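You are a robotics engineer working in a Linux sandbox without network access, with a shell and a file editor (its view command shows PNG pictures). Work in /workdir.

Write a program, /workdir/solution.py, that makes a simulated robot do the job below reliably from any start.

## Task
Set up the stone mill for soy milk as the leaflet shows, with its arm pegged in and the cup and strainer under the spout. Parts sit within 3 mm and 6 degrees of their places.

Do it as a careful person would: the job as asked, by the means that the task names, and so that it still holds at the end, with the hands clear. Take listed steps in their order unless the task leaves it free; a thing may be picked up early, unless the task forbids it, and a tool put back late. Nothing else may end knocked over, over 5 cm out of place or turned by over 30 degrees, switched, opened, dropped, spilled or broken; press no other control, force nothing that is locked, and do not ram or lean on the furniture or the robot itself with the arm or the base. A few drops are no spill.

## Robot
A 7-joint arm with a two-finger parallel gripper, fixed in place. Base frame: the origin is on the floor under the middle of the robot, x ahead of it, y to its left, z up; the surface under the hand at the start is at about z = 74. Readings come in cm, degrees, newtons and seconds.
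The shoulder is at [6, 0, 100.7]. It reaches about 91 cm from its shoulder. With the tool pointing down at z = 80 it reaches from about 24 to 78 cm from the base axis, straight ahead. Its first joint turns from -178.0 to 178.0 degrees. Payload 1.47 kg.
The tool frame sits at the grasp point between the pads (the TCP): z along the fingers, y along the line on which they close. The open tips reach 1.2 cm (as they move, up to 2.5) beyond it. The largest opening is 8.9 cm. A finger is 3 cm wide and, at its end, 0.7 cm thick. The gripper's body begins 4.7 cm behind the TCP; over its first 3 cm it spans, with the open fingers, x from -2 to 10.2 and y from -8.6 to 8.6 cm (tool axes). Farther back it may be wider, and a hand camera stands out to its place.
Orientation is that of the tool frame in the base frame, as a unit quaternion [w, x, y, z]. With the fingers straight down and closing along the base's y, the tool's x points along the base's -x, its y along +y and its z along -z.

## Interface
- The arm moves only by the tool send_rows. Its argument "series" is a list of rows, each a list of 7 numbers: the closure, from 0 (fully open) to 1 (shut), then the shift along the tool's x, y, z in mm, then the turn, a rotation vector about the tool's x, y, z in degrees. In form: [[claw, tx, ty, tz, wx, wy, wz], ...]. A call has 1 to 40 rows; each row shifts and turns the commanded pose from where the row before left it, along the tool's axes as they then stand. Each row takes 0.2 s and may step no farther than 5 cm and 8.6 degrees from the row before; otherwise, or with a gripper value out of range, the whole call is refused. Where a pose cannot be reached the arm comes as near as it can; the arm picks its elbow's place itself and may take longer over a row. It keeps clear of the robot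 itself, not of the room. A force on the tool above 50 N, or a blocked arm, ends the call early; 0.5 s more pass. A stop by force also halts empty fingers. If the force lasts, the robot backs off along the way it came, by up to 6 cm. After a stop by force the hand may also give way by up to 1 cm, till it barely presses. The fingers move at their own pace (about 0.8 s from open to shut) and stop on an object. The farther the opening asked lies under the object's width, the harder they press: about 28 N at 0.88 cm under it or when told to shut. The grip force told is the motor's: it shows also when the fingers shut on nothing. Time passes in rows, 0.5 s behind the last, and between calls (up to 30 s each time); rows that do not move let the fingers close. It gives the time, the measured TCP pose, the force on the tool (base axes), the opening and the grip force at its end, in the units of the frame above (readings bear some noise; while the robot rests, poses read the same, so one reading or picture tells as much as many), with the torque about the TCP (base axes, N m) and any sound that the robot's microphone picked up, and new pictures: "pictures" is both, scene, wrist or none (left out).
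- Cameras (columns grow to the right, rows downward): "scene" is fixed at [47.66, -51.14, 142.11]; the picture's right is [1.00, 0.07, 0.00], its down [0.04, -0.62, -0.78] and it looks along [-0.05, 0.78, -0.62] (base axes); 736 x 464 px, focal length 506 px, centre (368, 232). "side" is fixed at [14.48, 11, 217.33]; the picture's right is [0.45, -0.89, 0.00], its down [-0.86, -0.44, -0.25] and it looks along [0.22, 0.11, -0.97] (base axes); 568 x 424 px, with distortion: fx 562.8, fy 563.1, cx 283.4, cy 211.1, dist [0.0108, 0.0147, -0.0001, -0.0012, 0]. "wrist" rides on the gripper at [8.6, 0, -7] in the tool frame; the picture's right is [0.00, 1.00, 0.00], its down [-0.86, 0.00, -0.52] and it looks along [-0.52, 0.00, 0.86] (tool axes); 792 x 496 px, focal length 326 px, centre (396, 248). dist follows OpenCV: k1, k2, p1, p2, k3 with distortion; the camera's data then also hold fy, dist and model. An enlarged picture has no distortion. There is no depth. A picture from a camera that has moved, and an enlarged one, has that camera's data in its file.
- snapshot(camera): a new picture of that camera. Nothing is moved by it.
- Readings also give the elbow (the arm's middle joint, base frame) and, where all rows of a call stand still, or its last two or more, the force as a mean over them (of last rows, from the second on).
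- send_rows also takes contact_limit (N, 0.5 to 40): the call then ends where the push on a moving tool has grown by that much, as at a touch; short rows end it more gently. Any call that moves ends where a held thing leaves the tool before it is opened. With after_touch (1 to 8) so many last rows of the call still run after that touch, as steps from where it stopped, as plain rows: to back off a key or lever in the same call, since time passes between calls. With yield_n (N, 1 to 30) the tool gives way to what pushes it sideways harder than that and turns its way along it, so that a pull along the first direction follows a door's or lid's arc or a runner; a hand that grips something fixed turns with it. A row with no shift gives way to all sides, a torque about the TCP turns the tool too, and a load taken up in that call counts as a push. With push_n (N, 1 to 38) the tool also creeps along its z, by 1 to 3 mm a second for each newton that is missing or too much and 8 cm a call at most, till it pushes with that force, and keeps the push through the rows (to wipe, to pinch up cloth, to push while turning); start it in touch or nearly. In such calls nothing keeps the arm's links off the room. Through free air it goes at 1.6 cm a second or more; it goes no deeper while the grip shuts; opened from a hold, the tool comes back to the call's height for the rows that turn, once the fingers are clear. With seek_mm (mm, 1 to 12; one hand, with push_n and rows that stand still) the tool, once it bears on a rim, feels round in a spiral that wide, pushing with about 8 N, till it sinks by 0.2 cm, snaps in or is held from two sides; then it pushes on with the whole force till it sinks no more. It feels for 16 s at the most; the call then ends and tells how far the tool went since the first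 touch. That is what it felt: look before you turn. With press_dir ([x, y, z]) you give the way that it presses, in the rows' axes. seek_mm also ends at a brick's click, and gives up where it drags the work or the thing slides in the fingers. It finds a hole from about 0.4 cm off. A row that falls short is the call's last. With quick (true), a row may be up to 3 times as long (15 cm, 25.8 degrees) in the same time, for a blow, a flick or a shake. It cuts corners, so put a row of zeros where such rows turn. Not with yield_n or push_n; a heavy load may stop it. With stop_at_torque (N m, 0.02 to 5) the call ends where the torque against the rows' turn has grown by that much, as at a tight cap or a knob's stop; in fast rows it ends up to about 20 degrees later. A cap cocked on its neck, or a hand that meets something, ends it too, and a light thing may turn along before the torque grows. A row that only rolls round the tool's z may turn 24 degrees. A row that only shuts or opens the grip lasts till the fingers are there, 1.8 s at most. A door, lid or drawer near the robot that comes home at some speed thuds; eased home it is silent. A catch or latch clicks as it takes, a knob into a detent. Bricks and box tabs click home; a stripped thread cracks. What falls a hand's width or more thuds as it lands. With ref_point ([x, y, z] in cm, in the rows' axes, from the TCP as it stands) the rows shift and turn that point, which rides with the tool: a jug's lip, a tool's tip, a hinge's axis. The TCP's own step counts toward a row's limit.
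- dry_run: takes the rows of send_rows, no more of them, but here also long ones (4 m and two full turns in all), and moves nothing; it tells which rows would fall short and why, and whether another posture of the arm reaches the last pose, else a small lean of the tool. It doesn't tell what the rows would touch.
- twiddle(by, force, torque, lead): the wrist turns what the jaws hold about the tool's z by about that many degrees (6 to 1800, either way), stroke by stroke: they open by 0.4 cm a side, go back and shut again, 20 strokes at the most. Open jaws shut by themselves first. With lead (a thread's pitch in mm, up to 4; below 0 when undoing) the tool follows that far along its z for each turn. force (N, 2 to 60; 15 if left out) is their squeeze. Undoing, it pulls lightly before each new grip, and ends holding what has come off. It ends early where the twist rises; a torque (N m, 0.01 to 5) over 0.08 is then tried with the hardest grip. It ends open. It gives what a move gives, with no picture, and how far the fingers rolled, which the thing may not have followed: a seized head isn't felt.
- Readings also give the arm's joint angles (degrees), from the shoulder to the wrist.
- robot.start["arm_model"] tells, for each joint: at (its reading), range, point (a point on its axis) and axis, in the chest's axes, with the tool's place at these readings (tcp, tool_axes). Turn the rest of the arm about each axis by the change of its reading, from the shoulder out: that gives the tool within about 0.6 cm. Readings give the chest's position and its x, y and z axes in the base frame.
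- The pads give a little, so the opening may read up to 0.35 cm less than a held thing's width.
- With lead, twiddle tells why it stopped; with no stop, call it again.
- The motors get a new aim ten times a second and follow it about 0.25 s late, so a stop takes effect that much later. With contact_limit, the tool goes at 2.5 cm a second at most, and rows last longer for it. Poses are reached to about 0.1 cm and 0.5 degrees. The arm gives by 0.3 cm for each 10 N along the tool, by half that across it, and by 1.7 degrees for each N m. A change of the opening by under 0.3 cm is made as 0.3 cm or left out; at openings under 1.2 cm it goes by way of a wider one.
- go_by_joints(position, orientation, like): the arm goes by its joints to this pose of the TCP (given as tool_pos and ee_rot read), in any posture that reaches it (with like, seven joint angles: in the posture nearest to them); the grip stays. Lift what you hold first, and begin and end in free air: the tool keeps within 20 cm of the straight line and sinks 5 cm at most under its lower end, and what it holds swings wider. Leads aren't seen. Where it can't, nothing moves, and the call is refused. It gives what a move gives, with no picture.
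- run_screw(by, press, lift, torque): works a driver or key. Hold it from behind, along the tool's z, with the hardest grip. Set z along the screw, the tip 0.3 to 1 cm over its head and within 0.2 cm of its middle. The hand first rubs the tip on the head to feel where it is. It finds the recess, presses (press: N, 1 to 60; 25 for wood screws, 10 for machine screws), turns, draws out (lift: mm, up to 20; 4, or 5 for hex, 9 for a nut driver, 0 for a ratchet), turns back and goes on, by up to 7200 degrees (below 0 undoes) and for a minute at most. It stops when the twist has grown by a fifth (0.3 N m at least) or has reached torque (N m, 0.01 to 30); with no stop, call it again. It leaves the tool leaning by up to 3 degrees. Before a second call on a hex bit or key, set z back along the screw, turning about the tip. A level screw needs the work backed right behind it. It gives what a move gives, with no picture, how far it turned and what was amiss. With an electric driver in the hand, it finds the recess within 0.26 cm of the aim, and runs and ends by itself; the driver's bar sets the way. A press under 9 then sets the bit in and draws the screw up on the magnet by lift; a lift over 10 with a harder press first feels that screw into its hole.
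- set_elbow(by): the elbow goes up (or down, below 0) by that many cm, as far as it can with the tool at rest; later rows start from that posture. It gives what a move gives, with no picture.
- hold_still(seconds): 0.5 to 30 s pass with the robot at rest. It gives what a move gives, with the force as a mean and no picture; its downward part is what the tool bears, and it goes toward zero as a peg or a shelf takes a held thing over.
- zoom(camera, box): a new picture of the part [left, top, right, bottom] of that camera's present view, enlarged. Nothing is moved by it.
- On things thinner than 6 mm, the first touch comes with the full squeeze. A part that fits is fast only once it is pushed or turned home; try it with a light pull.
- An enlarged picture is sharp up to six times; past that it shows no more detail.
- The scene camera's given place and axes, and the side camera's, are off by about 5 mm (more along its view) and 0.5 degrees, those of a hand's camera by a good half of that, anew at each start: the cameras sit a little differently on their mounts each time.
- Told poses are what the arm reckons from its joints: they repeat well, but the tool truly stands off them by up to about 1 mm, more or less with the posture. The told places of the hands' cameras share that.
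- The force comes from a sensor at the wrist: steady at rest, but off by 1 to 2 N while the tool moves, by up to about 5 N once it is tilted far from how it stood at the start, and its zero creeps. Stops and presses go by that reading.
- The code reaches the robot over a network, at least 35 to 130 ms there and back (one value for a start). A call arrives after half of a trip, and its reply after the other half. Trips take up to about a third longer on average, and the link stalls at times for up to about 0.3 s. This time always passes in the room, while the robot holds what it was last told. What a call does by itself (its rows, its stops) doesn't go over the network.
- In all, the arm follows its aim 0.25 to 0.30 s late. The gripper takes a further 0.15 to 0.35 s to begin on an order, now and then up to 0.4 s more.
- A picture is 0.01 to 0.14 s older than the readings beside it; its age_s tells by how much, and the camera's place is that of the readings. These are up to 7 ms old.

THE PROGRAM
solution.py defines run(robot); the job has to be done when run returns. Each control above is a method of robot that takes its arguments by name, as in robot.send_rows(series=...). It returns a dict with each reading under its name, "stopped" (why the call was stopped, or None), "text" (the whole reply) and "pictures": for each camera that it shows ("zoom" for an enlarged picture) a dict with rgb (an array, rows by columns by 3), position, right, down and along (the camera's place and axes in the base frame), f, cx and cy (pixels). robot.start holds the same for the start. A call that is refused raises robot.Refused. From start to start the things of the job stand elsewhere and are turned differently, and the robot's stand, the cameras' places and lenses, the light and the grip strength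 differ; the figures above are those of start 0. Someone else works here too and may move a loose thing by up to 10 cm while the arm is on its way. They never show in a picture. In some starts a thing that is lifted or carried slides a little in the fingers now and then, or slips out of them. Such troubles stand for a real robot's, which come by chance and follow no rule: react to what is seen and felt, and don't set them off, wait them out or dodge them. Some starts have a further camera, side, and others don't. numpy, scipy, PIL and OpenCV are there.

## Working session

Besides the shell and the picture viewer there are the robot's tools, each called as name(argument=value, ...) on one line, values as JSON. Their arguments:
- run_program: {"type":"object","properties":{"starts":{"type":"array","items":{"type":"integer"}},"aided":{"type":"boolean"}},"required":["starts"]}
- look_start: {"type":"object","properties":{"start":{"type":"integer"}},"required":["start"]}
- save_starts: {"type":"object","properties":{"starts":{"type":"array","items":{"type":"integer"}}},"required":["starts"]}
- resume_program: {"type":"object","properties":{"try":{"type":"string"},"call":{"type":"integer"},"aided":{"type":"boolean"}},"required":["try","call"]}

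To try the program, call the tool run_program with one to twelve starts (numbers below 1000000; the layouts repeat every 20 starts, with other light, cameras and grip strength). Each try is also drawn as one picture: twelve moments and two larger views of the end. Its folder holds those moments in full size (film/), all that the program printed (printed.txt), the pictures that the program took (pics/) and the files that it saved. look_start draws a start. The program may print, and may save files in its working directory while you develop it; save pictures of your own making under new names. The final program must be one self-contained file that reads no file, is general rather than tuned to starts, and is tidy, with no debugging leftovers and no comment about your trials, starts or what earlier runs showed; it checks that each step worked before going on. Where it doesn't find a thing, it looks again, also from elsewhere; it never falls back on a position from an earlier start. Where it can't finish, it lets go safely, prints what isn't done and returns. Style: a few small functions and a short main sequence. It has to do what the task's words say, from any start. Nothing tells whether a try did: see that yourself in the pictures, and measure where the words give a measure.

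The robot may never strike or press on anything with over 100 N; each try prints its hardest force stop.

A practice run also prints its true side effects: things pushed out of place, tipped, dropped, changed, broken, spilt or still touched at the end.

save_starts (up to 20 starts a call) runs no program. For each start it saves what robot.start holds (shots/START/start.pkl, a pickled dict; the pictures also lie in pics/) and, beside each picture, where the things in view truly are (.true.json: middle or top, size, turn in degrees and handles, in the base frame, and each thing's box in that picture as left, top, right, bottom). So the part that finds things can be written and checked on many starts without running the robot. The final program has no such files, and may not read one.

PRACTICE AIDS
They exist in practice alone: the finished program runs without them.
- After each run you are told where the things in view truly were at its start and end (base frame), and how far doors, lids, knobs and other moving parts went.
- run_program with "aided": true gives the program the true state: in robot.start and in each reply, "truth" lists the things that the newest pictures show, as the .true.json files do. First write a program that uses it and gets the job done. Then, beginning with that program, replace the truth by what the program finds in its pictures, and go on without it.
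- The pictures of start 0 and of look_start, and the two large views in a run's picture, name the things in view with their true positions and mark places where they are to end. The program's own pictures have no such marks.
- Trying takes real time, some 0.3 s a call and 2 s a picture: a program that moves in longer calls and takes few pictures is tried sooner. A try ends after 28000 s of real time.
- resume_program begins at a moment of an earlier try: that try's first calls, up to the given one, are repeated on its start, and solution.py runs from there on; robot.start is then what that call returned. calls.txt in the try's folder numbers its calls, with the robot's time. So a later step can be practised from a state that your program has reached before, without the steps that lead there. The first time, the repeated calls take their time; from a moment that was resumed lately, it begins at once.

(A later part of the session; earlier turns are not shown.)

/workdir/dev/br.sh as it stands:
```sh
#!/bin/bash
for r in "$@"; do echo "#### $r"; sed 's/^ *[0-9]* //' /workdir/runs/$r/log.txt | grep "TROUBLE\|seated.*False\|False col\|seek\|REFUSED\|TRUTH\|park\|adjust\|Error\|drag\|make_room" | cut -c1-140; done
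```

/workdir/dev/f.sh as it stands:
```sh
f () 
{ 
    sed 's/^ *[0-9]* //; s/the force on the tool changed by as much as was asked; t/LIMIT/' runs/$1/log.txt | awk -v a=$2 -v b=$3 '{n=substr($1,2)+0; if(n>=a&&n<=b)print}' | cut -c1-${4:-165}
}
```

run_program(starts=[1001,1003,1004,1006,1008,1010,1012,1013,1015,1016,1018,1019], aided=true)

```text
start 1001: the program ran to its end; ended at 878 s after 528 calls; force stops 0; side effects: none; picture: runs/027_start1001/film.png
truly, at the start (base frame, cm): stone mill basin middle [43.9, -13.3, 79.9], turned -153.0 degrees; brass pivot middle [49.4, 28.4, 75.4], turned 37.0 degrees; top millstone middle [47.3, 13.4, 77.3], turned 156.0 degrees; mill arm middle [38.7, 27.5, 75.7], turned 50.0 degrees; locking peg middle [30.8, 8.0, 76.2], turned 31.0 degrees; mill handle middle [29.2, 16.6, 78.6], turned 48.0 degrees; bean hopper middle [52.4, -33.7, 76.3], turned 140.0 degrees; soy milk cup middle [47.1, -48.5, 77.6], turned 7.0 degrees; pulp strainer middle [33.3, -52.0, 76.7], turned 162.0 degrees; bamboo spout middle [34.4, -35.3, 76.2], turned -143.0 degrees; green draining board middle [38.3, -42.2, 74.5], turned -90.0 degrees
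truly, at the end (base frame, cm): stone mill basin middle [44.0, -13.3, 79.9], turned -153.0 degrees; brass pivot middle [47.9, -11.3, 85.6], turned -16.0 degrees; top millstone middle [47.9, -11.4, 88.3], turned 117.0 degrees; mill arm middle [44.9, -5.5, 87.7], turned 118.0 degrees; locking peg middle [46.2, -8.1, 89.5], turned 5.0 degrees; mill handle middle [43.3, -2.4, 90.6], turned 30.0 degrees; bean hopper middle [47.9, -11.3, 91.7], turned -138.0 degrees; soy milk cup middle [35.6, -17.6, 78.2], turned -71.0 degrees; pulp strainer middle [35.8, -17.6, 80.3], turned 160.0 degrees; bamboo spout middle [39.5, -15.6, 84.3], turned -153.0 degrees; green draining board middle [38.3, -42.2, 74.5], turned -90.0 degrees
The mill is set up.

start 1003: the program ran to its end; ended at 924 s after 535 calls; force stops 0; side effects: none; picture: runs/027_start1003/film.png
truly, at the start (base frame, cm): stone mill basin middle [40.3, -1.1, 79.9], turned -162.0 degrees; brass pivot middle [32.2, 29.9, 76.4], turned 18.0 degrees; top millstone middle [48.7, 19.3, 77.5], turned -175.0 degrees; mill arm middle [49.3, 28.1, 75.5], turned -5.0 degrees; locking peg middle [48.9, 33.1, 76.2], turned 91.0 degrees; mill handle middle [34.2, 36.6, 78.6], turned 57.0 degrees; bean hopper middle [42.2, -25.9, 77.4], turned 110.0 degrees; soy milk cup middle [49.8, -42.1, 77.2], turned 81.0 degrees; pulp strainer middle [29.5, -40.8, 76.7], turned 137.0 degrees; bamboo spout middle [30.2, -22.9, 76.2], turned 59.0 degrees; green draining board middle [38.8, -34.3, 74.5], turned -89.0 degrees
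truly, at the end (base frame, cm): stone mill basin middle [40.3, -1.1, 79.9], turned -162.0 degrees; brass pivot middle [44.5, 0.2, 85.6], turned 2.0 degrees; top millstone middle [44.5, 0.1, 88.3], turned 109.0 degrees; mill arm middle [42.4, 6.4, 87.7], turned 108.0 degrees; locking peg middle [43.3, 3.6, 89.5], turned 94.0 degrees; mill handle middle [41.4, 9.7, 90.6], turned 14.0 degrees; bean hopper middle [44.5, 0.1, 91.7], turned 144.0 degrees; soy milk cup middle [31.4, -3.9, 78.2], turned -67.0 degrees; pulp strainer middle [31.5, -3.8, 80.3], turned -10.0 degrees; bamboo spout middle [35.6, -2.7, 84.3], turned -162.0 degrees; green draining board middle [38.7, 25.4, 75.2], turned -92.0 degrees; stone mill leaflet middle [75.4, -1.4, 87.3], turned -76.0 degrees
The mill is set up.

start 1004: the program ran to its end; ended at 842 s after 461 calls; force stops 0; side effects: none; picture: runs/027_start1004/film.png
truly, at the start (base frame, cm): stone mill basin middle [54.6, 4.5, 79.9], turned -101.0 degrees; brass pivot middle [40.8, 47.7, 76.4], turned -24.0 degrees; top millstone middle [53.1, 30.7, 77.5], turned -96.0 degrees; mill arm middle [39.6, 38.9, 76.3], turned -107.0 degrees; locking peg middle [35.1, 31.0, 75.6], turned -169.0 degrees; mill handle middle [43.5, 27.6, 78.6], turned 119.0 degrees; bean hopper middle [50.5, -19.7, 77.4], turned -49.0 degrees; soy milk cup middle [52.7, -32.0, 77.6], turned -40.0 degrees; pulp strainer middle [38.5, -34.3, 76.7], turned -159.0 degrees; bamboo spout middle [35.3, -19.0, 76.2], turned 52.0 degrees; green draining board middle [44.3, -25.5, 74.5], turned -85.0 degrees; green draining board middle [42.0, 36.9, 75.2], turned -77.0 degrees
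truly, at the end (base frame, cm): stone mill basin middle [54.6, 4.5, 79.9], turned -101.0 degrees; brass pivot middle [55.5, 8.8, 85.6], turned -69.0 degrees; top millstone middle [55.6, 8.8, 88.3], turned 168.0 degrees; mill arm middle [49.1, 10.1, 87.7], turned 170.0 degrees; locking peg middle [51.9, 9.6, 89.5], turned 33.0 degrees; mill handle middle [45.7, 10.6, 90.6], turned 95.0 degrees; bean hopper middle [55.6, 8.8, 91.7], turned -16.0 degrees; soy milk cup middle [52.9, -4.8, 78.2], turned 156.0 degrees; pulp strainer middle [52.9, -4.8, 80.3], turned 175.0 degrees; bamboo spout middle [53.7, -0.4, 84.3], turned -101.0 degrees; stone mill leaflet middle [82.6, 9.3, 87.3], turned -90.0 degrees; green draining board middle [42.0, 36.9, 75.2], turned -77.0 degrees
The mill is set up.

start 1006: the program ran to its end; ended at 895 s after 495 calls; force stops 0; side effects: none; picture: runs/027_start1006/film.png
truly, at the start (base frame, cm): stone mill basin middle [42.8, 38.9, 79.9], turned -148.0 degrees; brass pivot middle [10.4, 56.4, 76.4], turned 20.0 degrees; top millstone middle [19.8, 57.4, 77.5], turned -132.0 degrees; mill arm middle [8.6, 64.5, 75.7], turned -155.0 degrees; locking peg middle [23.5, 51.2, 76.2], turned -158.0 degrees; mill handle middle [-2.7, 64.5, 75.1], turned -139.0 degrees; bean hopper middle [54.8, 23.7, 77.4], turned 109.0 degrees; soy milk cup middle [61.8, 11.3, 77.6], turned -112.0 degrees; pulp strainer middle [52.4, 4.4, 76.7], turned -20.0 degrees; bamboo spout middle [44.4, 13.0, 76.2], turned 77.0 degrees; green draining board middle [13.7, 58.1, 75.2], turned -42.0 degrees; stone mill leaflet middle [54.1, 68.1, 87.3], turned -37.0 degrees
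truly, at the end (base frame, cm): stone mill basin middle [42.8, 38.9, 79.9], turned -148.0 degrees; brass pivot middle [46.5, 41.1, 85.6], turned -27.0 degrees; top millstone middle [46.6, 41.0, 88.3], turned 122.0 degrees; mill arm middle [43.0, 46.6, 87.7], turned 122.0 degrees; locking peg middle [44.6, 44.2, 89.5], turned 173.0 degrees; mill handle middle [41.2, 49.5, 90.6], turned 93.0 degrees; bean hopper middle [46.5, 41.0, 91.7], turned 125.0 degrees; soy milk cup middle [34.9, 33.8, 78.2], turned 101.0 degrees; pulp strainer middle [35.1, 33.9, 80.3], turned 69.0 degrees; bamboo spout middle [38.6, 36.2, 84.3], turned -148.0 degrees; green draining board middle [54.4, 15.0, 74.5], turned -41.0 degrees
The mill is set up.

start 1008: the program ran to its end; ended at 924 s after 527 calls; force stops 0; side effects: none; picture: runs/027_start1008/film.png
truly, at the start (base frame, cm): stone mill basin middle [44.9, -3.1, 79.9], turned -175.0 degrees; brass pivot middle [51.0, 28.7, 76.4], turned 88.0 degrees; top millstone middle [46.3, 20.8, 77.5], turned -91.0 degrees; mill arm middle [40.4, 30.5, 75.7], turned 8.0 degrees; locking peg middle [39.5, 18.0, 74.6], turned 98.0 degrees; mill handle middle [40.0, 41.5, 78.6], turned -127.0 degrees; bean hopper middle [53.5, -19.0, 77.4], turned -68.0 degrees; soy milk cup middle [53.7, -40.4, 77.3], turned 107.0 degrees; pulp strainer middle [37.9, -36.5, 76.7], turned 172.0 degrees; bamboo spout middle [36.1, -19.7, 76.2], turned -45.0 degrees; stone mill leaflet middle [81.8, 6.0, 87.3], turned -84.0 degrees; green draining board middle [44.2, 31.2, 75.2], turned -93.0 degrees; green draining board middle [44.8, -28.0, 74.5], turned -88.0 degrees
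truly, at the end (base frame, cm): stone mill basin middle [44.9, -3.1, 79.9], turned -175.0 degrees; brass pivot middle [49.2, -2.7, 85.6], turned 36.0 degrees; top millstone middle [49.2, -2.8, 88.3], turned 96.0 degrees; mill arm middle [48.5, 3.8, 87.7], turned 96.0 degrees; locking peg middle [48.9, 1.0, 89.5], turned -146.0 degrees; mill handle middle [48.2, 7.2, 90.6], turned 88.0 degrees; bean hopper middle [49.2, -2.7, 91.7], turned -61.0 degrees; soy milk cup middle [35.6, -3.9, 78.2], turned 19.0 degrees; pulp strainer middle [35.6, -3.9, 80.3], turned 42.0 degrees; bamboo spout middle [39.8, -3.6, 84.3], turned -175.0 degrees; green draining board middle [44.8, -28.0, 74.5], turned -88.0 degrees
The mill is set up.

start 1010: the program ran to its end; ended at 1345 s after 755 calls; force stops 0; side effects: none; picture: runs/027_start1010/film.png
truly, at the start (base frame, cm): stone mill basin middle [49.6, 48.3, 79.9], turned 28.0 degrees; brass pivot middle [13.2, 57.0, 76.4], turned -84.0 degrees; top millstone middle [30.8, 63.9, 77.5], turned -134.0 degrees; mill arm middle [15.7, 60.9, 76.2], turned -31.0 degrees; locking peg middle [20.1, 74.9, 75.6], turned -30.0 degrees; mill handle middle [29.2, 74.1, 75.1], turned -36.0 degrees; bean hopper middle [56.1, 28.6, 76.4], turned -27.0 degrees; soy milk cup middle [68.6, 20.4, 77.6], turned 124.0 degrees; pulp strainer middle [67.5, 10.2, 76.7], turned -37.0 degrees; bamboo spout middle [59.7, 13.1, 76.2], turned 21.0 degrees
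truly, at the end (base frame, cm): stone mill basin middle [49.6, 48.3, 79.9], turned 28.0 degrees; brass pivot middle [45.7, 46.3, 85.6], turned -110.0 degrees; top millstone middle [45.7, 46.4, 88.3], turned -63.0 degrees; mill arm middle [48.8, 40.5, 87.7], turned -61.0 degrees; locking peg middle [47.4, 43.0, 89.5], turned 125.0 degrees; mill handle middle [50.5, 37.4, 90.6], turned 88.0 degrees; bean hopper middle [45.6, 46.4, 91.7], turned -151.0 degrees; soy milk cup middle [57.9, 52.8, 78.2], turned -128.0 degrees; pulp strainer middle [58.0, 52.8, 80.3], turned -68.0 degrees; bamboo spout middle [54.0, 50.6, 84.3], turned 28.0 degrees; green draining board middle [20.8, 62.3, 75.2], turned -39.0 degrees
The mill is set up.

start 1012: the program ran to its end; ended at 848 s after 483 calls; force stops 0; side effects: none; picture: runs/027_start1012/film.png
truly, at the start (base frame, cm): stone mill basin middle [34.7, 35.9, 79.9], turned -79.0 degrees; brass pivot middle [7.3, 50.2, 76.4], turned -72.0 degrees; top millstone middle [17.9, 55.8, 77.5], turned -132.0 degrees; mill arm middle [-6.3, 63.5, 74.7], turned 77.0 degrees; locking peg middle [5.9, 54.9, 75.6], turned 164.0 degrees; mill handle middle [19.9, 42.1, 75.1], turned 56.0 degrees; bean hopper middle [52.6, 19.9, 77.4], turned -46.0 degrees; soy milk cup middle [65.9, 18.9, 77.2], turned 18.0 degrees; pulp strainer middle [60.1, 6.8, 76.7], turned -14.0 degrees; bamboo spout middle [50.9, 7.5, 76.2], turned -133.0 degrees; green draining board middle [11.8, 56.5, 75.2], turned -42.0 degrees
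truly, at the end (base frame, cm): stone mill basin middle [34.7, 35.9, 79.9], turned -79.0 degrees; brass pivot middle [33.9, 40.1, 85.6], turned -109.0 degrees; top millstone middle [34.0, 40.2, 88.3], turned -169.0 degrees; mill arm middle [27.5, 38.9, 87.7], turned -169.0 degrees; locking peg middle [30.2, 39.5, 89.5], turned 86.0 degrees; mill handle middle [24.1, 38.2, 90.6], turned 144.0 degrees; bean hopper middle [34.0, 40.2, 91.7], turned -20.0 degrees; soy milk cup middle [36.5, 26.5, 78.2], turned 51.0 degrees; pulp strainer middle [36.6, 26.6, 80.3], turned -63.0 degrees; bamboo spout middle [35.7, 30.9, 84.3], turned -79.0 degrees; green draining board middle [11.8, 56.5, 75.2], turned -42.0 degrees
The mill is set up.

start 1013: the program ran to its end; ended at 888 s after 498 calls; force stops 0; side effects: none; picture: runs/027_start1013/film.png
truly, at the start (base frame, cm): stone mill basin middle [44.5, 44.5, 79.9], turned 25.0 degrees; brass pivot middle [9.8, 54.6, 76.4], turned 34.0 degrees; top millstone middle [24.9, 56.1, 77.5], turned -142.0 degrees; mill arm middle [12.1, 66.3, 75.7], turned -71.0 degrees; locking peg middle [20.5, 69.9, 75.6], turned 82.0 degrees; mill handle middle [15.8, 58.1, 78.6], turned 41.0 degrees; bean hopper middle [66.3, 23.3, 77.4], turned 180.0 degrees; soy milk cup middle [76.6, 16.4, 77.2], turned -82.0 degrees; pulp strainer middle [58.9, 6.5, 76.7], turned 70.0 degrees; bamboo spout middle [57.3, 26.8, 76.2], turned -139.0 degrees; green draining board middle [19.1, 57.9, 75.2], turned -52.0 degrees
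truly, at the end (base frame, cm): stone mill basin middle [44.5, 44.5, 79.9], turned 25.0 degrees; brass pivot middle [40.6, 42.7, 85.6], turned -20.0 degrees; top millstone middle [40.6, 42.8, 88.3], turned -65.0 degrees; mill arm middle [43.4, 36.8, 87.7], turned -66.0 degrees; locking peg middle [42.1, 39.4, 89.5], turned -157.0 degrees; mill handle middle [44.8, 33.6, 90.6], turned 5.0 degrees; bean hopper middle [40.5, 42.7, 91.7], turned -156.0 degrees; soy milk cup middle [53.1, 48.5, 78.2], turned -146.0 degrees; pulp strainer middle [53.1, 48.6, 80.3], turned 50.0 degrees; bamboo spout middle [49.0, 46.7, 84.3], turned 25.0 degrees; green draining board middle [62.1, 15.8, 74.5], turned -48.0 degrees; stone mill leaflet middle [72.5, 58.0, 87.3], turned -44.0 degrees
The mill is set up.

start 1015: the program ran to its end; ended at 1064 s after 570 calls; force stops 0; side effects: none; picture: runs/027_start1015/film.png
truly, at the start (base frame, cm): stone mill basin middle [51.1, 6.9, 79.9], turned 15.0 degrees; brass pivot middle [33.2, 34.2, 74.6], turned 94.0 degrees; top millstone middle [49.3, 33.0, 77.5], turned 153.0 degrees; mill arm middle [52.4, 48.0, 74.7], turned 125.0 degrees; locking peg middle [35.6, 46.7, 75.6], turned 75.0 degrees; mill handle middle [37.9, 29.4, 78.6], turned -158.0 degrees; bean hopper middle [49.5, -13.5, 77.4], turned -114.0 degrees; soy milk cup middle [48.9, -24.7, 77.6], turned 167.0 degrees; pulp strainer middle [38.7, -31.8, 76.7], turned -114.0 degrees; bamboo spout middle [36.6, -13.6, 76.2], turned 142.0 degrees; green draining board middle [43.6, 37.7, 75.2], turned -68.0 degrees
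truly, at the end (base frame, cm): stone mill basin middle [51.1, 6.9, 79.9], turned 15.0 degrees; brass pivot middle [46.9, 5.7, 85.6], turned -6.0 degrees; top millstone middle [46.9, 5.8, 88.3], turned -75.0 degrees; mill arm middle [48.8, -0.6, 87.7], turned -72.0 degrees; locking peg middle [48.0, 2.1, 89.5], turned -148.0 degrees; mill handle middle [49.8, -3.1, 91.1], turned 153.0 degrees; bean hopper middle [46.9, 5.8, 91.7], turned -65.0 degrees; soy milk cup middle [60.2, 9.4, 78.2], turned -148.0 degrees; pulp strainer middle [60.2, 9.3, 80.3], turned 6.0 degrees; bamboo spout middle [42.8, -29.3, 76.2], turned -128.0 degrees; green draining board middle [44.2, -23.3, 74.5], turned -93.0 degrees; stone mill leaflet middle [82.4, -2.6, 87.3], turned -82.0 degrees
Stopped: Trouble('the spout could not be put in place').
Not seen in place: spout.

start 1016: the program ran to its end; ended at 973 s after 591 calls; force stops 0; side effects: none; picture: runs/027_start1016/film.png
truly, at the start (base frame, cm): stone mill basin middle [52.9, 37.8, 79.9], turned -54.0 degrees; brass pivot middle [28.7, 45.9, 76.4], turned -178.0 degrees; top millstone middle [36.4, 53.6, 77.5], turned 28.0 degrees; mill arm middle [19.1, 47.3, 75.7], turned 138.0 degrees; locking peg middle [17.8, 58.3, 75.6], turned 79.0 degrees; mill handle middle [27.3, 61.4, 78.6], turned -80.0 degrees; bean hopper middle [69.3, 21.1, 77.4], turned -3.0 degrees; soy milk cup middle [77.8, 12.2, 77.6], turned -31.0 degrees; pulp strainer middle [70.1, 2.2, 76.7], turned -48.0 degrees; bamboo spout middle [60.1, 9.1, 76.2], turned -100.0 degrees; green draining board middle [25.6, 52.9, 75.2], turned -37.0 degrees
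truly, at the end (base frame, cm): stone mill basin middle [52.9, 37.8, 79.9], turned -54.0 degrees; brass pivot middle [50.4, 41.4, 85.6], turned -144.0 degrees; top millstone middle [50.4, 41.4, 88.3], turned -144.0 degrees; mill arm middle [45.0, 37.5, 87.7], turned -144.0 degrees; locking peg middle [47.4, 39.2, 89.5], turned 97.0 degrees; mill handle middle [42.2, 35.5, 90.6], turned -103.0 degrees; bean hopper middle [50.5, 41.4, 91.7], turned 13.0 degrees; soy milk cup middle [58.5, 30.2, 78.2], turned 53.0 degrees; pulp strainer middle [58.5, 30.3, 80.3], turned -72.0 degrees; bamboo spout middle [55.9, 33.8, 84.3], turned -54.0 degrees; green draining board middle [25.6, 52.9, 75.2], turned -37.0 degrees
The mill is set up.

start 1018: the program ran to its end; ended at 860 s after 463 calls; force stops 0; side effects: none; picture: runs/027_start1018/film.png
truly, at the start (base frame, cm): stone mill basin middle [44.8, 36.3, 79.9], turned -153.0 degrees; brass pivot middle [12.3, 58.1, 76.4], turned 138.0 degrees; top millstone middle [28.6, 56.3, 77.5], turned -51.0 degrees; mill arm middle [21.8, 72.0, 74.7], turned -36.0 degrees; locking peg middle [15.4, 52.5, 75.6], turned -130.0 degrees; mill handle middle [31.4, 48.2, 75.1], turned -116.0 degrees; bean hopper middle [58.1, 20.5, 77.4], turned -21.0 degrees; soy milk cup middle [69.9, 9.0, 77.6], turned 32.0 degrees; pulp strainer middle [59.0, 3.9, 76.7], turned 168.0 degrees; bamboo spout middle [50.8, 16.9, 76.2], turned 121.0 degrees
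truly, at the end (base frame, cm): stone mill basin middle [44.8, 36.3, 79.9], turned -153.0 degrees; brass pivot middle [48.7, 38.3, 85.6], turned 100.0 degrees; top millstone middle [48.7, 38.3, 88.3], turned 117.0 degrees; mill arm middle [45.7, 44.2, 87.7], turned 117.0 degrees; locking peg middle [47.0, 41.6, 89.5], turned 60.0 degrees; mill handle middle [44.2, 47.2, 90.6], turned -138.0 degrees; bean hopper middle [48.6, 38.2, 91.7], turned 13.0 degrees; soy milk cup middle [36.4, 32.0, 78.2], turned -156.0 degrees; pulp strainer middle [36.5, 32.0, 80.3], turned -121.0 degrees; bamboo spout middle [40.4, 34.0, 84.3], turned -153.0 degrees; green draining board middle [18.2, 56.4, 75.2], turned -41.0 degrees
The mill is set up.

start 1019: the program ran to its end; ended at 1034 s after 590 calls; force stops 0; side effects: none; picture: runs/027_start1019/film.png
truly, at the start (base frame, cm): stone mill basin middle [44.8, 39.8, 79.9], turned -165.0 degrees; brass pivot middle [14.7, 66.4, 76.4], turned 95.0 degrees; top millstone middle [21.2, 50.9, 77.5], turned -139.0 degrees; mill arm middle [11.7, 46.2, 75.7], turned 174.0 degrees; locking peg middle [20.5, 63.8, 74.6], turned -141.0 degrees; mill handle middle [27.6, 46.5, 77.6], turned -160.0 degrees; bean hopper middle [59.5, 16.5, 77.4], turned -59.0 degrees; soy milk cup middle [61.1, -1.7, 77.6], turned 89.0 degrees; pulp strainer middle [53.8, 4.0, 76.7], turned 43.0 degrees; bamboo spout middle [50.1, 16.0, 76.2], turned -103.0 degrees; green draining board middle [15.2, 52.4, 75.2], turned -49.0 degrees
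truly, at the end (base frame, cm): stone mill basin middle [44.8, 39.8, 79.9], turned -165.0 degrees; brass pivot middle [49.0, 40.9, 85.6], turned 45.0 degrees; top millstone middle [49.1, 40.9, 88.3], turned 105.0 degrees; mill arm middle [47.4, 47.3, 87.7], turned 106.0 degrees; locking peg middle [48.1, 44.5, 89.5], turned -90.0 degrees; mill handle middle [46.4, 50.6, 90.6], turned -179.0 degrees; bean hopper middle [49.1, 40.8, 91.7], turned -29.0 degrees; soy milk cup middle [35.7, 37.4, 78.2], turned -106.0 degrees; pulp strainer middle [35.7, 37.4, 80.3], turned 165.0 degrees; bamboo spout middle [40.0, 38.5, 84.3], turned -165.0 degrees; green draining board middle [15.2, 52.4, 75.2], turned -49.0 degrees
The mill is set up.
```

```bash
cd /workdir; dev/br.sh 027_start1015; grep -n "=====" runs/027_start1015/log.txt
```

```text
#### 027_start1015
c159  TROUBLE it has slipped out
c490  TROUBLE it has slipped out
c536 park spout
c555   TRUTH MOVED handle [49.6, -3.9, 90.6] 2 -> [49.8, -3.1, 91.1] 15
c570 TROUBLE no free way
c570 TROUBLE no free way
c570 TROUBLE no free way
c570 TROUBLE no free way
c570 TROUBLE no free way
c570 TROUBLE no free way
c570 TROUBLE no free way
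c570 TROUBLE no free way
c570 TROUBLE no free way
c570 TROUBLE no free way
c570 TROUBLE no free way
c570 TROUBLE no free way
c570 TROUBLE no place to look from
c570   TROUBLE no free way
c570   TROUBLE no free way
c570   TROUBLE no free way
c570   TROUBLE no free way
c570   TROUBLE no free way
c570   TROUBLE no free way
c570   TROUBLE no free way
c570   TROUBLE no free way
c570   TROUBLE no free way
c570   TROUBLE no free way
c570   TROUBLE no free way
c570   TROUBLE no free way
c570   TROUBLE no place to look from
c570   TROUBLE no free way
c570   TROUBLE no free way
c570   TROUBLE no free way
c570   TROUBLE no free way
c570   TROUBLE no free way
c570   TROUBLE no free way
c570   TROUBLE no free way
c570   TROUBLE no free way
c570   TROUBLE no free way
c570   TROUBLE no free way
c570   TROUBLE no free way
c570   TROUBLE no free way
c570   TROUBLE no place to look from
c570   TROUBLE no free way
c570   TROUBLE no free way
c570   TROUBLE no free way
c570   TROUBLE no free way
c570   TROUBLE no free way
c570   TROUBLE no free way
c570   TROUBLE no free way
c570   TROUBLE no free way
c570   TROUBLE no free way
c570   TROUBLE no free way
c570   TROUBLE no free way
c570   TROUBLE no free way
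c570   TROUBLE no place to look from
c570   TROUBLE no free way
c570   TROUBLE no free way
c570   TROUBLE no free way
c570   TROUBLE no free way
c570   TROUBLE no free way
c570   TROUBLE no free way
c570   TROUBLE no free way
c570   TROUBLE no free way
c570   TROUBLE no free way
c570   TROUBLE no free way
c570   TROUBLE no free way
c570   TROUBLE no free way
c570   TROUBLE no place to look from
c570   TROUBLE no free way
c570   TROUBLE no free way
c570   TROUBLE no free way
c570   TROUBLE no free way
c570   TROUBLE no free way
c570   TROUBLE no free way
c570   TROUBLE no free way
c570   TROUBLE no free way
c570   TROUBLE no free way
c570   TROUBLE no free way
c570   TROUBLE no free way
c570   TROUBLE no free way
c570   TROUBLE no place to look from
c570   TROUBLE no free way
c570   TROUBLE no free way
c570   TROUBLE no free way
c570   TROUBLE no free way
c570   TROUBLE no free way
c570   TROUBLE no free way
c570   TROUBLE no free way
c570   TROUBLE no free way
c570   TROUBLE no free way
c570   TROUBLE no free way
c570   TROUBLE no free way
c570   TROUBLE no free way
c570   TROUBLE no place to look from
c570   TROUBLE no free way
c570   TROUBLE no free way
c570   TROUBLE no free way
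c570   TROUBLE no free way
c570   TROUBLE no free way
c570   TROUBLE no free way
c570   TROUBLE no free way
c570   TROUBLE no free way
c570   TROUBLE no free way
c570   TROUBLE no free way
c570   TROUBLE no free way
c570   TROUBLE no free way
c570   TROUBLE no place to look from
c570   TROUBLE no free way
c570   TROUBLE no free way
c570   TROUBLE no free way
c570   TROUBLE no free way
c570   TROUBLE no free way
c570   TROUBLE no free way
c570   TROUBLE no free way
c570   TROUBLE no free way
c570   TROUBLE no free way
c570   TROUBLE no free way
c570   TROUBLE no free way
c570   TROUBLE no free way
c570   TROUBLE no place to look from
c570   TROUBLE no free way
c570   TROUBLE no free way
c570   TROUBLE no free way
c570   TROUBLE no free way
c570   TROUBLE no free way
c570   TROUBLE no free way
c570   TROUBLE no free way
c570   TROUBLE no free way
c570   TROUBLE no free way
c570   TROUBLE no free way
c570   TROUBLE no free way
c570   TROUBLE no free way
c570   TROUBLE no place to look from
c570   TROUBLE no free way
c570   TROUBLE no free way
c570   TROUBLE no free way
c570   TROUBLE no free way
c570   TROUBLE no free way
c570   TROUBLE no free way
c570   TROUBLE no free way
c570   TROUBLE no free way
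c570   TROUBLE no free way
c570   TROUBLE no free way
c570   TROUBLE no free way
c570   TROUBLE no free way
c570   TROUBLE no place to look from
c570   TROUBLE no free way
c570   TROUBLE no free way
c570   TROUBLE no free way
c570   TROUBLE no free way
c570   TROUBLE no free way
c570   TROUBLE no free way
c570   TROUBLE no free way
c570   TROUBLE no free way
c570   TROUBLE no free way
c570   TROUBLE no free way
c570   TROUBLE no free way
c570   TROUBLE no free way
c570   TROUBLE no place to look from
c570   TROUBLE no free way
c570   TROUBLE no free way
c570   TROUBLE no free way
c570   TROUBLE no free way
c570   TROUBLE no free way
c570   TROUBLE no free way
c570   TROUBLE no free way
c570   TROUBLE no free way
c570   TROUBLE no free way
c570   TROUBLE no free way
c570   TROUBLE no free way
c570   TROUBLE no free way
c570   TROUBLE no place to look from
c570   TROUBLE no free way
c570   TROUBLE no free way
c570   TROUBLE no free way
c570   TROUBLE no free way
c570   TROUBLE no free way
c570   TROUBLE no free way
c570   TROUBLE no free way
c570   TROUBLE no free way
c570   TROUBLE no free way
c570   TROUBLE no free way
c570   TROUBLE no free way
c570   TROUBLE no free way
c570   TROUBLE no place to look from
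c570   TROUBLE no free way
c570   TROUBLE no free way
c570   TROUBLE no free way
c570   TROUBLE no free way
c570   TROUBLE no free way
c570   TROUBLE no free way
c570   TROUBLE no free way
c570   TROUBLE no free way
c570   TROUBLE no free way
c570   TROUBLE no free way
c570   TROUBLE no free way
c570   TROUBLE no free way
c570   TROUBLE no place to look from
c570 TROUBLE the spout could not be put in place
17:  473 c47 ===== pivot
48:  586 c91 ===== stone
77:  732 c136 ===== arm
135:  987 c234 ===== peg
164: 1099 c287 ===== handle
199: 1192 c336 ===== hopper
227: 1284 c382 ===== cup
257: 1369 c425 ===== strainer
288: 1460 c468 ===== spout
```

```bash
cd /workdir; for s in 1001 1003 1004 1006 1008 1010 1012 1013 1016 1018 1019; do dev/br.sh 027_start$s; done | cut -c1-130
```

```text
#### 027_start1001
c365  TRUTH MOVED strainer [33.3, -52.0, 76.7] 0 -> [36.0, -47.2, 76.7] 0
c366  TRUTH MOVED strainer [36.0, -47.2, 76.7] 0 -> [37.2, -45.0, 76.7] 0
c367  seen strainer False col -1.00 edge 0.06 [33.49 -51.96 76.72] tilt 0.2 yaw 120.0 | truth[37.2 -45.0 76.7] 0 163.0
c367  TROUBLE it has moved
#### 027_start1003
c96 make_room stone
c96  drag stone
c104   TRUTH MOVED stone [48.7, 19.3, 77.5] 12 -> [51.2, 19.1, 77.1] 8
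c429 seated strainer False [0.44 0.05]  [-0.43 -0.12 -0.01]
#### 027_start1004
#### 027_start1006
c372  TRUTH MOVED strainer [52.4, 4.4, 76.7] 0 -> [56.8, 8.5, 76.7] 0
c374  seen strainer False col -0.98 edge 0.02 [52.27 4.46 76.64] tilt 0.1 yaw -15.0 | truth[56.8 8.5 76.7] 0 -22.0
c374  TROUBLE it has moved
#### 027_start1008
c249  TROUBLE it has slipped out
#### 027_start1010
c140  TRUTH MOVED arm [15.7, 60.9, 76.2] 6 -> [24.2, 62.0, 75.7] 0
c141  TRUTH MOVED arm [24.2, 62.0, 75.7] 0 -> [25.3, 62.3, 75.7] 0
c142  seen arm False col -0.99 edge 0.06 [15.38 60.89 76.26] tilt 174.1 yaw -30.6 | truth[25.3 62.3 75.7] 0 -9.0
c142  TROUBLE it has moved
c232  TROUBLE it has slipped out
c269 make_room peg
c276  park handle
c504  TROUBLE it has slipped out
c540 park cup
c669  TROUBLE it has slipped out
#### 027_start1012
c229 park handle
#### 027_start1013
c325 park cup
#### 027_start1016
c65  TROUBLE it has slipped out
c251  TROUBLE it has slipped out
#### 027_start1018
#### 027_start1019
c148  TROUBLE it has slipped out
c232 park peg
c494  TROUBLE it has slipped out
```

```bash
cd /workdir; . dev/f.sh; f 027_start1015 468 570 | grep -v "no free way" | head -120; sed -n 535,571p runs/027_start1015/calls.txt | cut -c1-160
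```

```text
c468 seen strainer True col 0.67 edge 0.87 [60.25 9.45 80.22] tilt 0.1 yaw 15.4 | truth[60.2 9.3 80.3] 0 6.0
c468 seen cup True col -0.79 edge 0.82 [60.23 9.50 78.17] tilt 0.1 yaw 15.4 | truth[60.2 9.4 78.2] 0 -148.0
c468 seat moved [-0.2 0.4 -0.3]mm[-0.0 0.0 -0.0]
c468 seated strainer True [0.06 0.09]  [0.00 -0.06 -0.03]
c468 ===== spout
c476 seen spout True col 0.92 edge 0.80 [36.71 -13.48 76.33] tilt 0.4 yaw 142.1 | truth[36.6 -13.6 76.2] 0 142.0
c476 plan spout 2 3.67 g 1.09 w 2.6 gap 0.8 tilt 0 beta 0 at [3.75 0.00 2.58]
c476 take_hold spout
c477  grip 4.2 -> 4.16 0.1 F [0.5 0.5 -1.0]
c481  seen spout True col 0.92 edge 0.86 [36.63 -13.49 76.28] tilt 0.4 yaw 142.1 | truth[36.6 -13.6 76.2] 0 142.0
c482  glide True miss [0.8 0.2 -0.1] [0.4 -0.1 -0.0] F [0.6 0.4 -1.1]
c483  glide True miss [-0.7 0.0 -0.3] [-0.3 -0.1 -0.0] F [0.6 0.3 -1.4]
c484  glide True miss [-0.2 -0.2 0.4] [0.0 0.1 -0.0] F [0.4 0.5 -1.2]
c485  grip 0 -> 2.6 28.4 F [0.4 0.2 -1.1]
c485 insert spout
c486  glide True miss [0.0 -0.8 -0.1] [-0.0 0.0 -0.1] F [0.5 0.1 -1.6]
c489  ! send_rows | wrist_force: [0.7, 0.3, -0.9] | heard: thud | stopped in row 5: the held thing left the tool; the commanded pose is now t |
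c490  TROUBLE it has slipped out
c490 recover spout
c490  search spout
c490   survey_parts
c498    find spout 1.28 [47.0 -5.4 75.4]
c511   seen spout True col 0.93 edge 0.83 [47.03 -5.41 75.24] tilt 0.4 yaw 107.6 | truth[46.9 -5.5 75.2] 0 108.0
c511  survey_mill
c516   swing off: from [5 -4 3 95 -2 93 143] asked [27 0 3 98 -19 92 97] got [16 0 14 98 -20 92 97] 
c523   seen basin True col 0.55 edge 0.65 [51.14 7.02 79.91] tilt 0.1 yaw 15.5 | truth[51.1 6.9 79.9] 0 15.0
c523   seen arm True col 0.89 edge 0.75 [48.70 -0.44 87.71] tilt 1.1 yaw -75.3 | truth[48.6 -0.5 87.7] 178 -75.0
c523   seated arm True [0.04 1.09] swivel -0.25 [-0.00 -0.02 -0.04]
c523   seen peg True col 0.93 edge 0.72 [47.97 2.35 89.56] tilt 0.3 yaw -75.3 | truth[47.9 2.3 89.5] 0 -150.0
c523   seated peg True [0.05 0.31]  [0.01 -0.00 0.05]
c523   seen handle True col 0.88 edge 0.89 [49.62 -3.78 90.52] tilt 1.7 yaw -75.0 | truth[49.6 -3.9 90.6] 2 158.0
c523   seated handle True [0.06 0.64] swivel -0.25 [0.01 0.04 -0.03]
c523   seen hopper True col 0.88 edge 0.80 [46.92 6.02 91.74] tilt 0.2 yaw -75.0 | truth[46.9 5.9 91.7] 0 -69.0
c523   seated hopper True [0.10 0.22]  [-0.05 -0.06 0.07]
c523   seen strainer True col 0.64 edge 0.86 [60.24 9.45 80.31] tilt 0.4 yaw 15.4 | truth[60.2 9.3 80.3] 0 6.0
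c523   seated strainer True [0.08 0.37]  [-0.01 -0.05 0.06]
c536 seen spout True col 0.93 edge 0.82 [47.01 -5.38 75.19] tilt 0.5 yaw 107.6 | truth[46.9 -5.5 75.2] 0 108.0
c536 plan spout 2 30.00
c536 plan spout 1 2.29 g 1.18 w 2.6 gap 0.8 tilt 30 beta 30 at [-3.43 0.00 3.39]
c536 park spout
c536  plan spout 2 3.48 g 1.18 w 2.6 gap 0.8 tilt 30 beta 30 at [-3.43 0.00 3.39]
c536  plan spout 2 11.20 g 1.06 w 2.6 gap 0.8 tilt 15 beta 15 at [1.57 0.00 4.07]
c536  plan spout 2 30.00
c536  plan spout 2 30.00
c536  plan spout 2 30.00
c536  plan spout 2 30.00
c536  plan spout 2 30.00
c536  plan spout 2 3.31 g 1.18 w 2.6 gap 0.8 tilt 30 beta 30 at [-3.43 0.00 3.39]
c536  plan spout 2 2.11 g 1.09 w 2.6 gap 0.8 tilt 1 beta 0 at [3.75 0.00 2.58]
c536  plan spout 2 3.23 g 1.18 w 2.6 gap 0.8 tilt 30 beta 30 at [-3.43 0.00 3.39]
c536  plan spout 2 11.47 g 1.06 w 2.6 gap 0.8 tilt 15 beta 15 at [1.57 0.00 4.07]
c536  plan spout 2 3.26 g 1.21 w 2.6 gap 0.8 tilt 45 beta 45 at [-3.70 0.00 3.11]
c536  plan spout 2 1.97 g 1.09 w 2.6 gap 0.8 tilt 0 beta 0 at [3.75 0.00 2.58]
c536  take_hold spout
c537   grip 4.2 -> 4.16 0.0 F [0.7 -0.6 -0.5]
c538   glide True miss [0.0 -0.2 0.3] [0.0 0.0 0.0] F [0.8 -0.4 -0.9]
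c549   seen spout True col 0.92 edge 0.86 [46.99 -5.38 75.21] tilt 0.5 yaw 107.6 | truth[46.9 -5.5 75.2] 0 108.0
c550   glide True miss [0.1 0.2 0.9] [0.1 -0.0 0.1] F [0.5 -0.5 -0.2]
c551   glide True miss [-0.3 0.1 -0.0] [-0.3 0.3 0.0] F [0.6 -0.3 -0.5]
c552   glide True miss [0.1 0.6 -0.2] [0.2 -0.1 -0.0] F [0.4 -0.3 0.0]
c553   grip 0 -> 2.6 28.0 F [0.5 -0.4 0.5]
c553  set_down
c554   glide True miss [0.1 -0.5 0.3] [0.0 0.0 0.0] F [0.0 -0.3 -0.8]
c555   TRUTH MOVED handle [49.6, -3.9, 90.6] 2 -> [49.8, -3.1, 91.1] 15
c558   swing off: from [-23 15 -2 102 6 94 -51] asked [-27 15 5 104 -7 91 -5] got [-16 15 -6 104 -4 91 -7] HELD
c559   swing off: from [-16 15 -6 104 -4 91 -7] asked [-24 14 5 106 -18 88 40] got [-10 15 -11 106 -15 87 37] HELD
c560   swing off: from [-10 15 -11 106 -15 87 37] asked [-21 14 4 107 -30 85 84] got [-4 14 -15 108 -26 84 82] HELD
c561   swing off: from [-4 14 -15 108 -26 84 82] asked [-18 13 3 109 -41 82 129] got [2 14 -18 110 -38 79 127] HELD
c562   swing off: from [2 14 -18 110 -38 79 127] asked [-18 28 2 114 -46 67 142] got [-0 29 -18 115 -38 62 137] HELD
c564   seen spout True col 0.91 edge 0.85 [42.35 -29.62 77.29] tilt 16.2 yaw -128.8 | truth[42.3 -29.7 77.3] 16 -129.0
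c564   held moved [-5.0 -0.1 9.8] [-0.0 -16.3 0.0] w 2.6
c565   glide True miss [-0.4 -0.8 0.2] [-0.1 0.0 -0.4] F [0.3 -0.2 -0.2]
c566   ! send_rows contact_limit | wrist_force: [0.7, -0.1, 0.4] | stopped in row 20: LIMIT |
c567   glide False miss [1.0 0.8 3.2] [0.1 -0.0 0.1] F [0.9 0.0 0.1]
c568   grip 4.2 -> 4.2 0.1 F [0.6 0.0 -0.1]
c570 glide True miss [-0.2 -0.1 -0.2] [0.0 0.0 0.0] F [0.8 0.1 -0.1]
c570 TROUBLE no place to look from
c570 recover spout
c570  survey_mill
c570   TROUBLE no place to look from
c570 recover spout
c570  survey_mill
c570   TROUBLE no place to look from
c570 recover spout
c570  survey_mill
c570   TROUBLE no place to look from
c570 recover spout
c570  survey_mill
c570   TROUBLE no place to look from
c570 recover spout
c570  survey_mill
c570   TROUBLE no place to look from
c570 recover spout
c570  survey_mill
c570   TROUBLE no place to look from
c570 recover spout
c570  survey_mill
c570   TROUBLE no place to look from
c570 recover spout
c570  survey_mill
c570   TROUBLE no place to look from
c570 recover spout
c570  survey_mill
c570   TROUBLE no place to look from
c570 recover spout
c570  survey_mill
c570   TROUBLE no place to look from
c570 recover spout
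c570  survey_mill
c570   TROUBLE no place to look from
c570 recover spout
c570  survey_mill
c570   TROUBLE no place to look from
c570 recover spout
c570  survey_mill
c570   TROUBLE no place to look from
c570 recover spout
c570  survey_mill
c570   TROUBLE no place to look from
c570 TROUBLE the spout could not be put in place
535 962.1 s hold_still
536 962.2 s zoom
537 983.0 s send_rows
538 984.7 s send_rows
539 986.4 s send_rows
540 987.4 s go_by_joints
541 989.2 s go_by_joints
542 990.9 s go_by_joints
543 992.6 s go_by_joints
544 994.4 s go_by_joints
545 996.1 s go_by_joints
546 997.8 s go_by_joints
547 1004.8 s send_rows
548 1005.8 s hold_still
549 1005.9 s zoom
550 1007.9 s send_rows
551 1009.7 s send_rows
552 1011.4 s send_rows
553 1013.5 s send_rows
554 1015.3 s send_rows
555 1023.9 s send_rows
556 1027.5 s send_rows
557 1030.5 s send_rows
558 1033.6 s send_rows
559 1036.6 s send_rows
560 1039.4 s send_rows
561 1042.3 s send_rows
562 1046.3 s send_rows
563 1047.4 s hold_still
564 1047.5 s zoom
565 1053.3 s send_rows
566 1058.0 s send_rows
567 1059.0 s hold_still
568 1060.5 s send_rows
569 1062.3 s send_rows
570 1063.7 s send_rows
```

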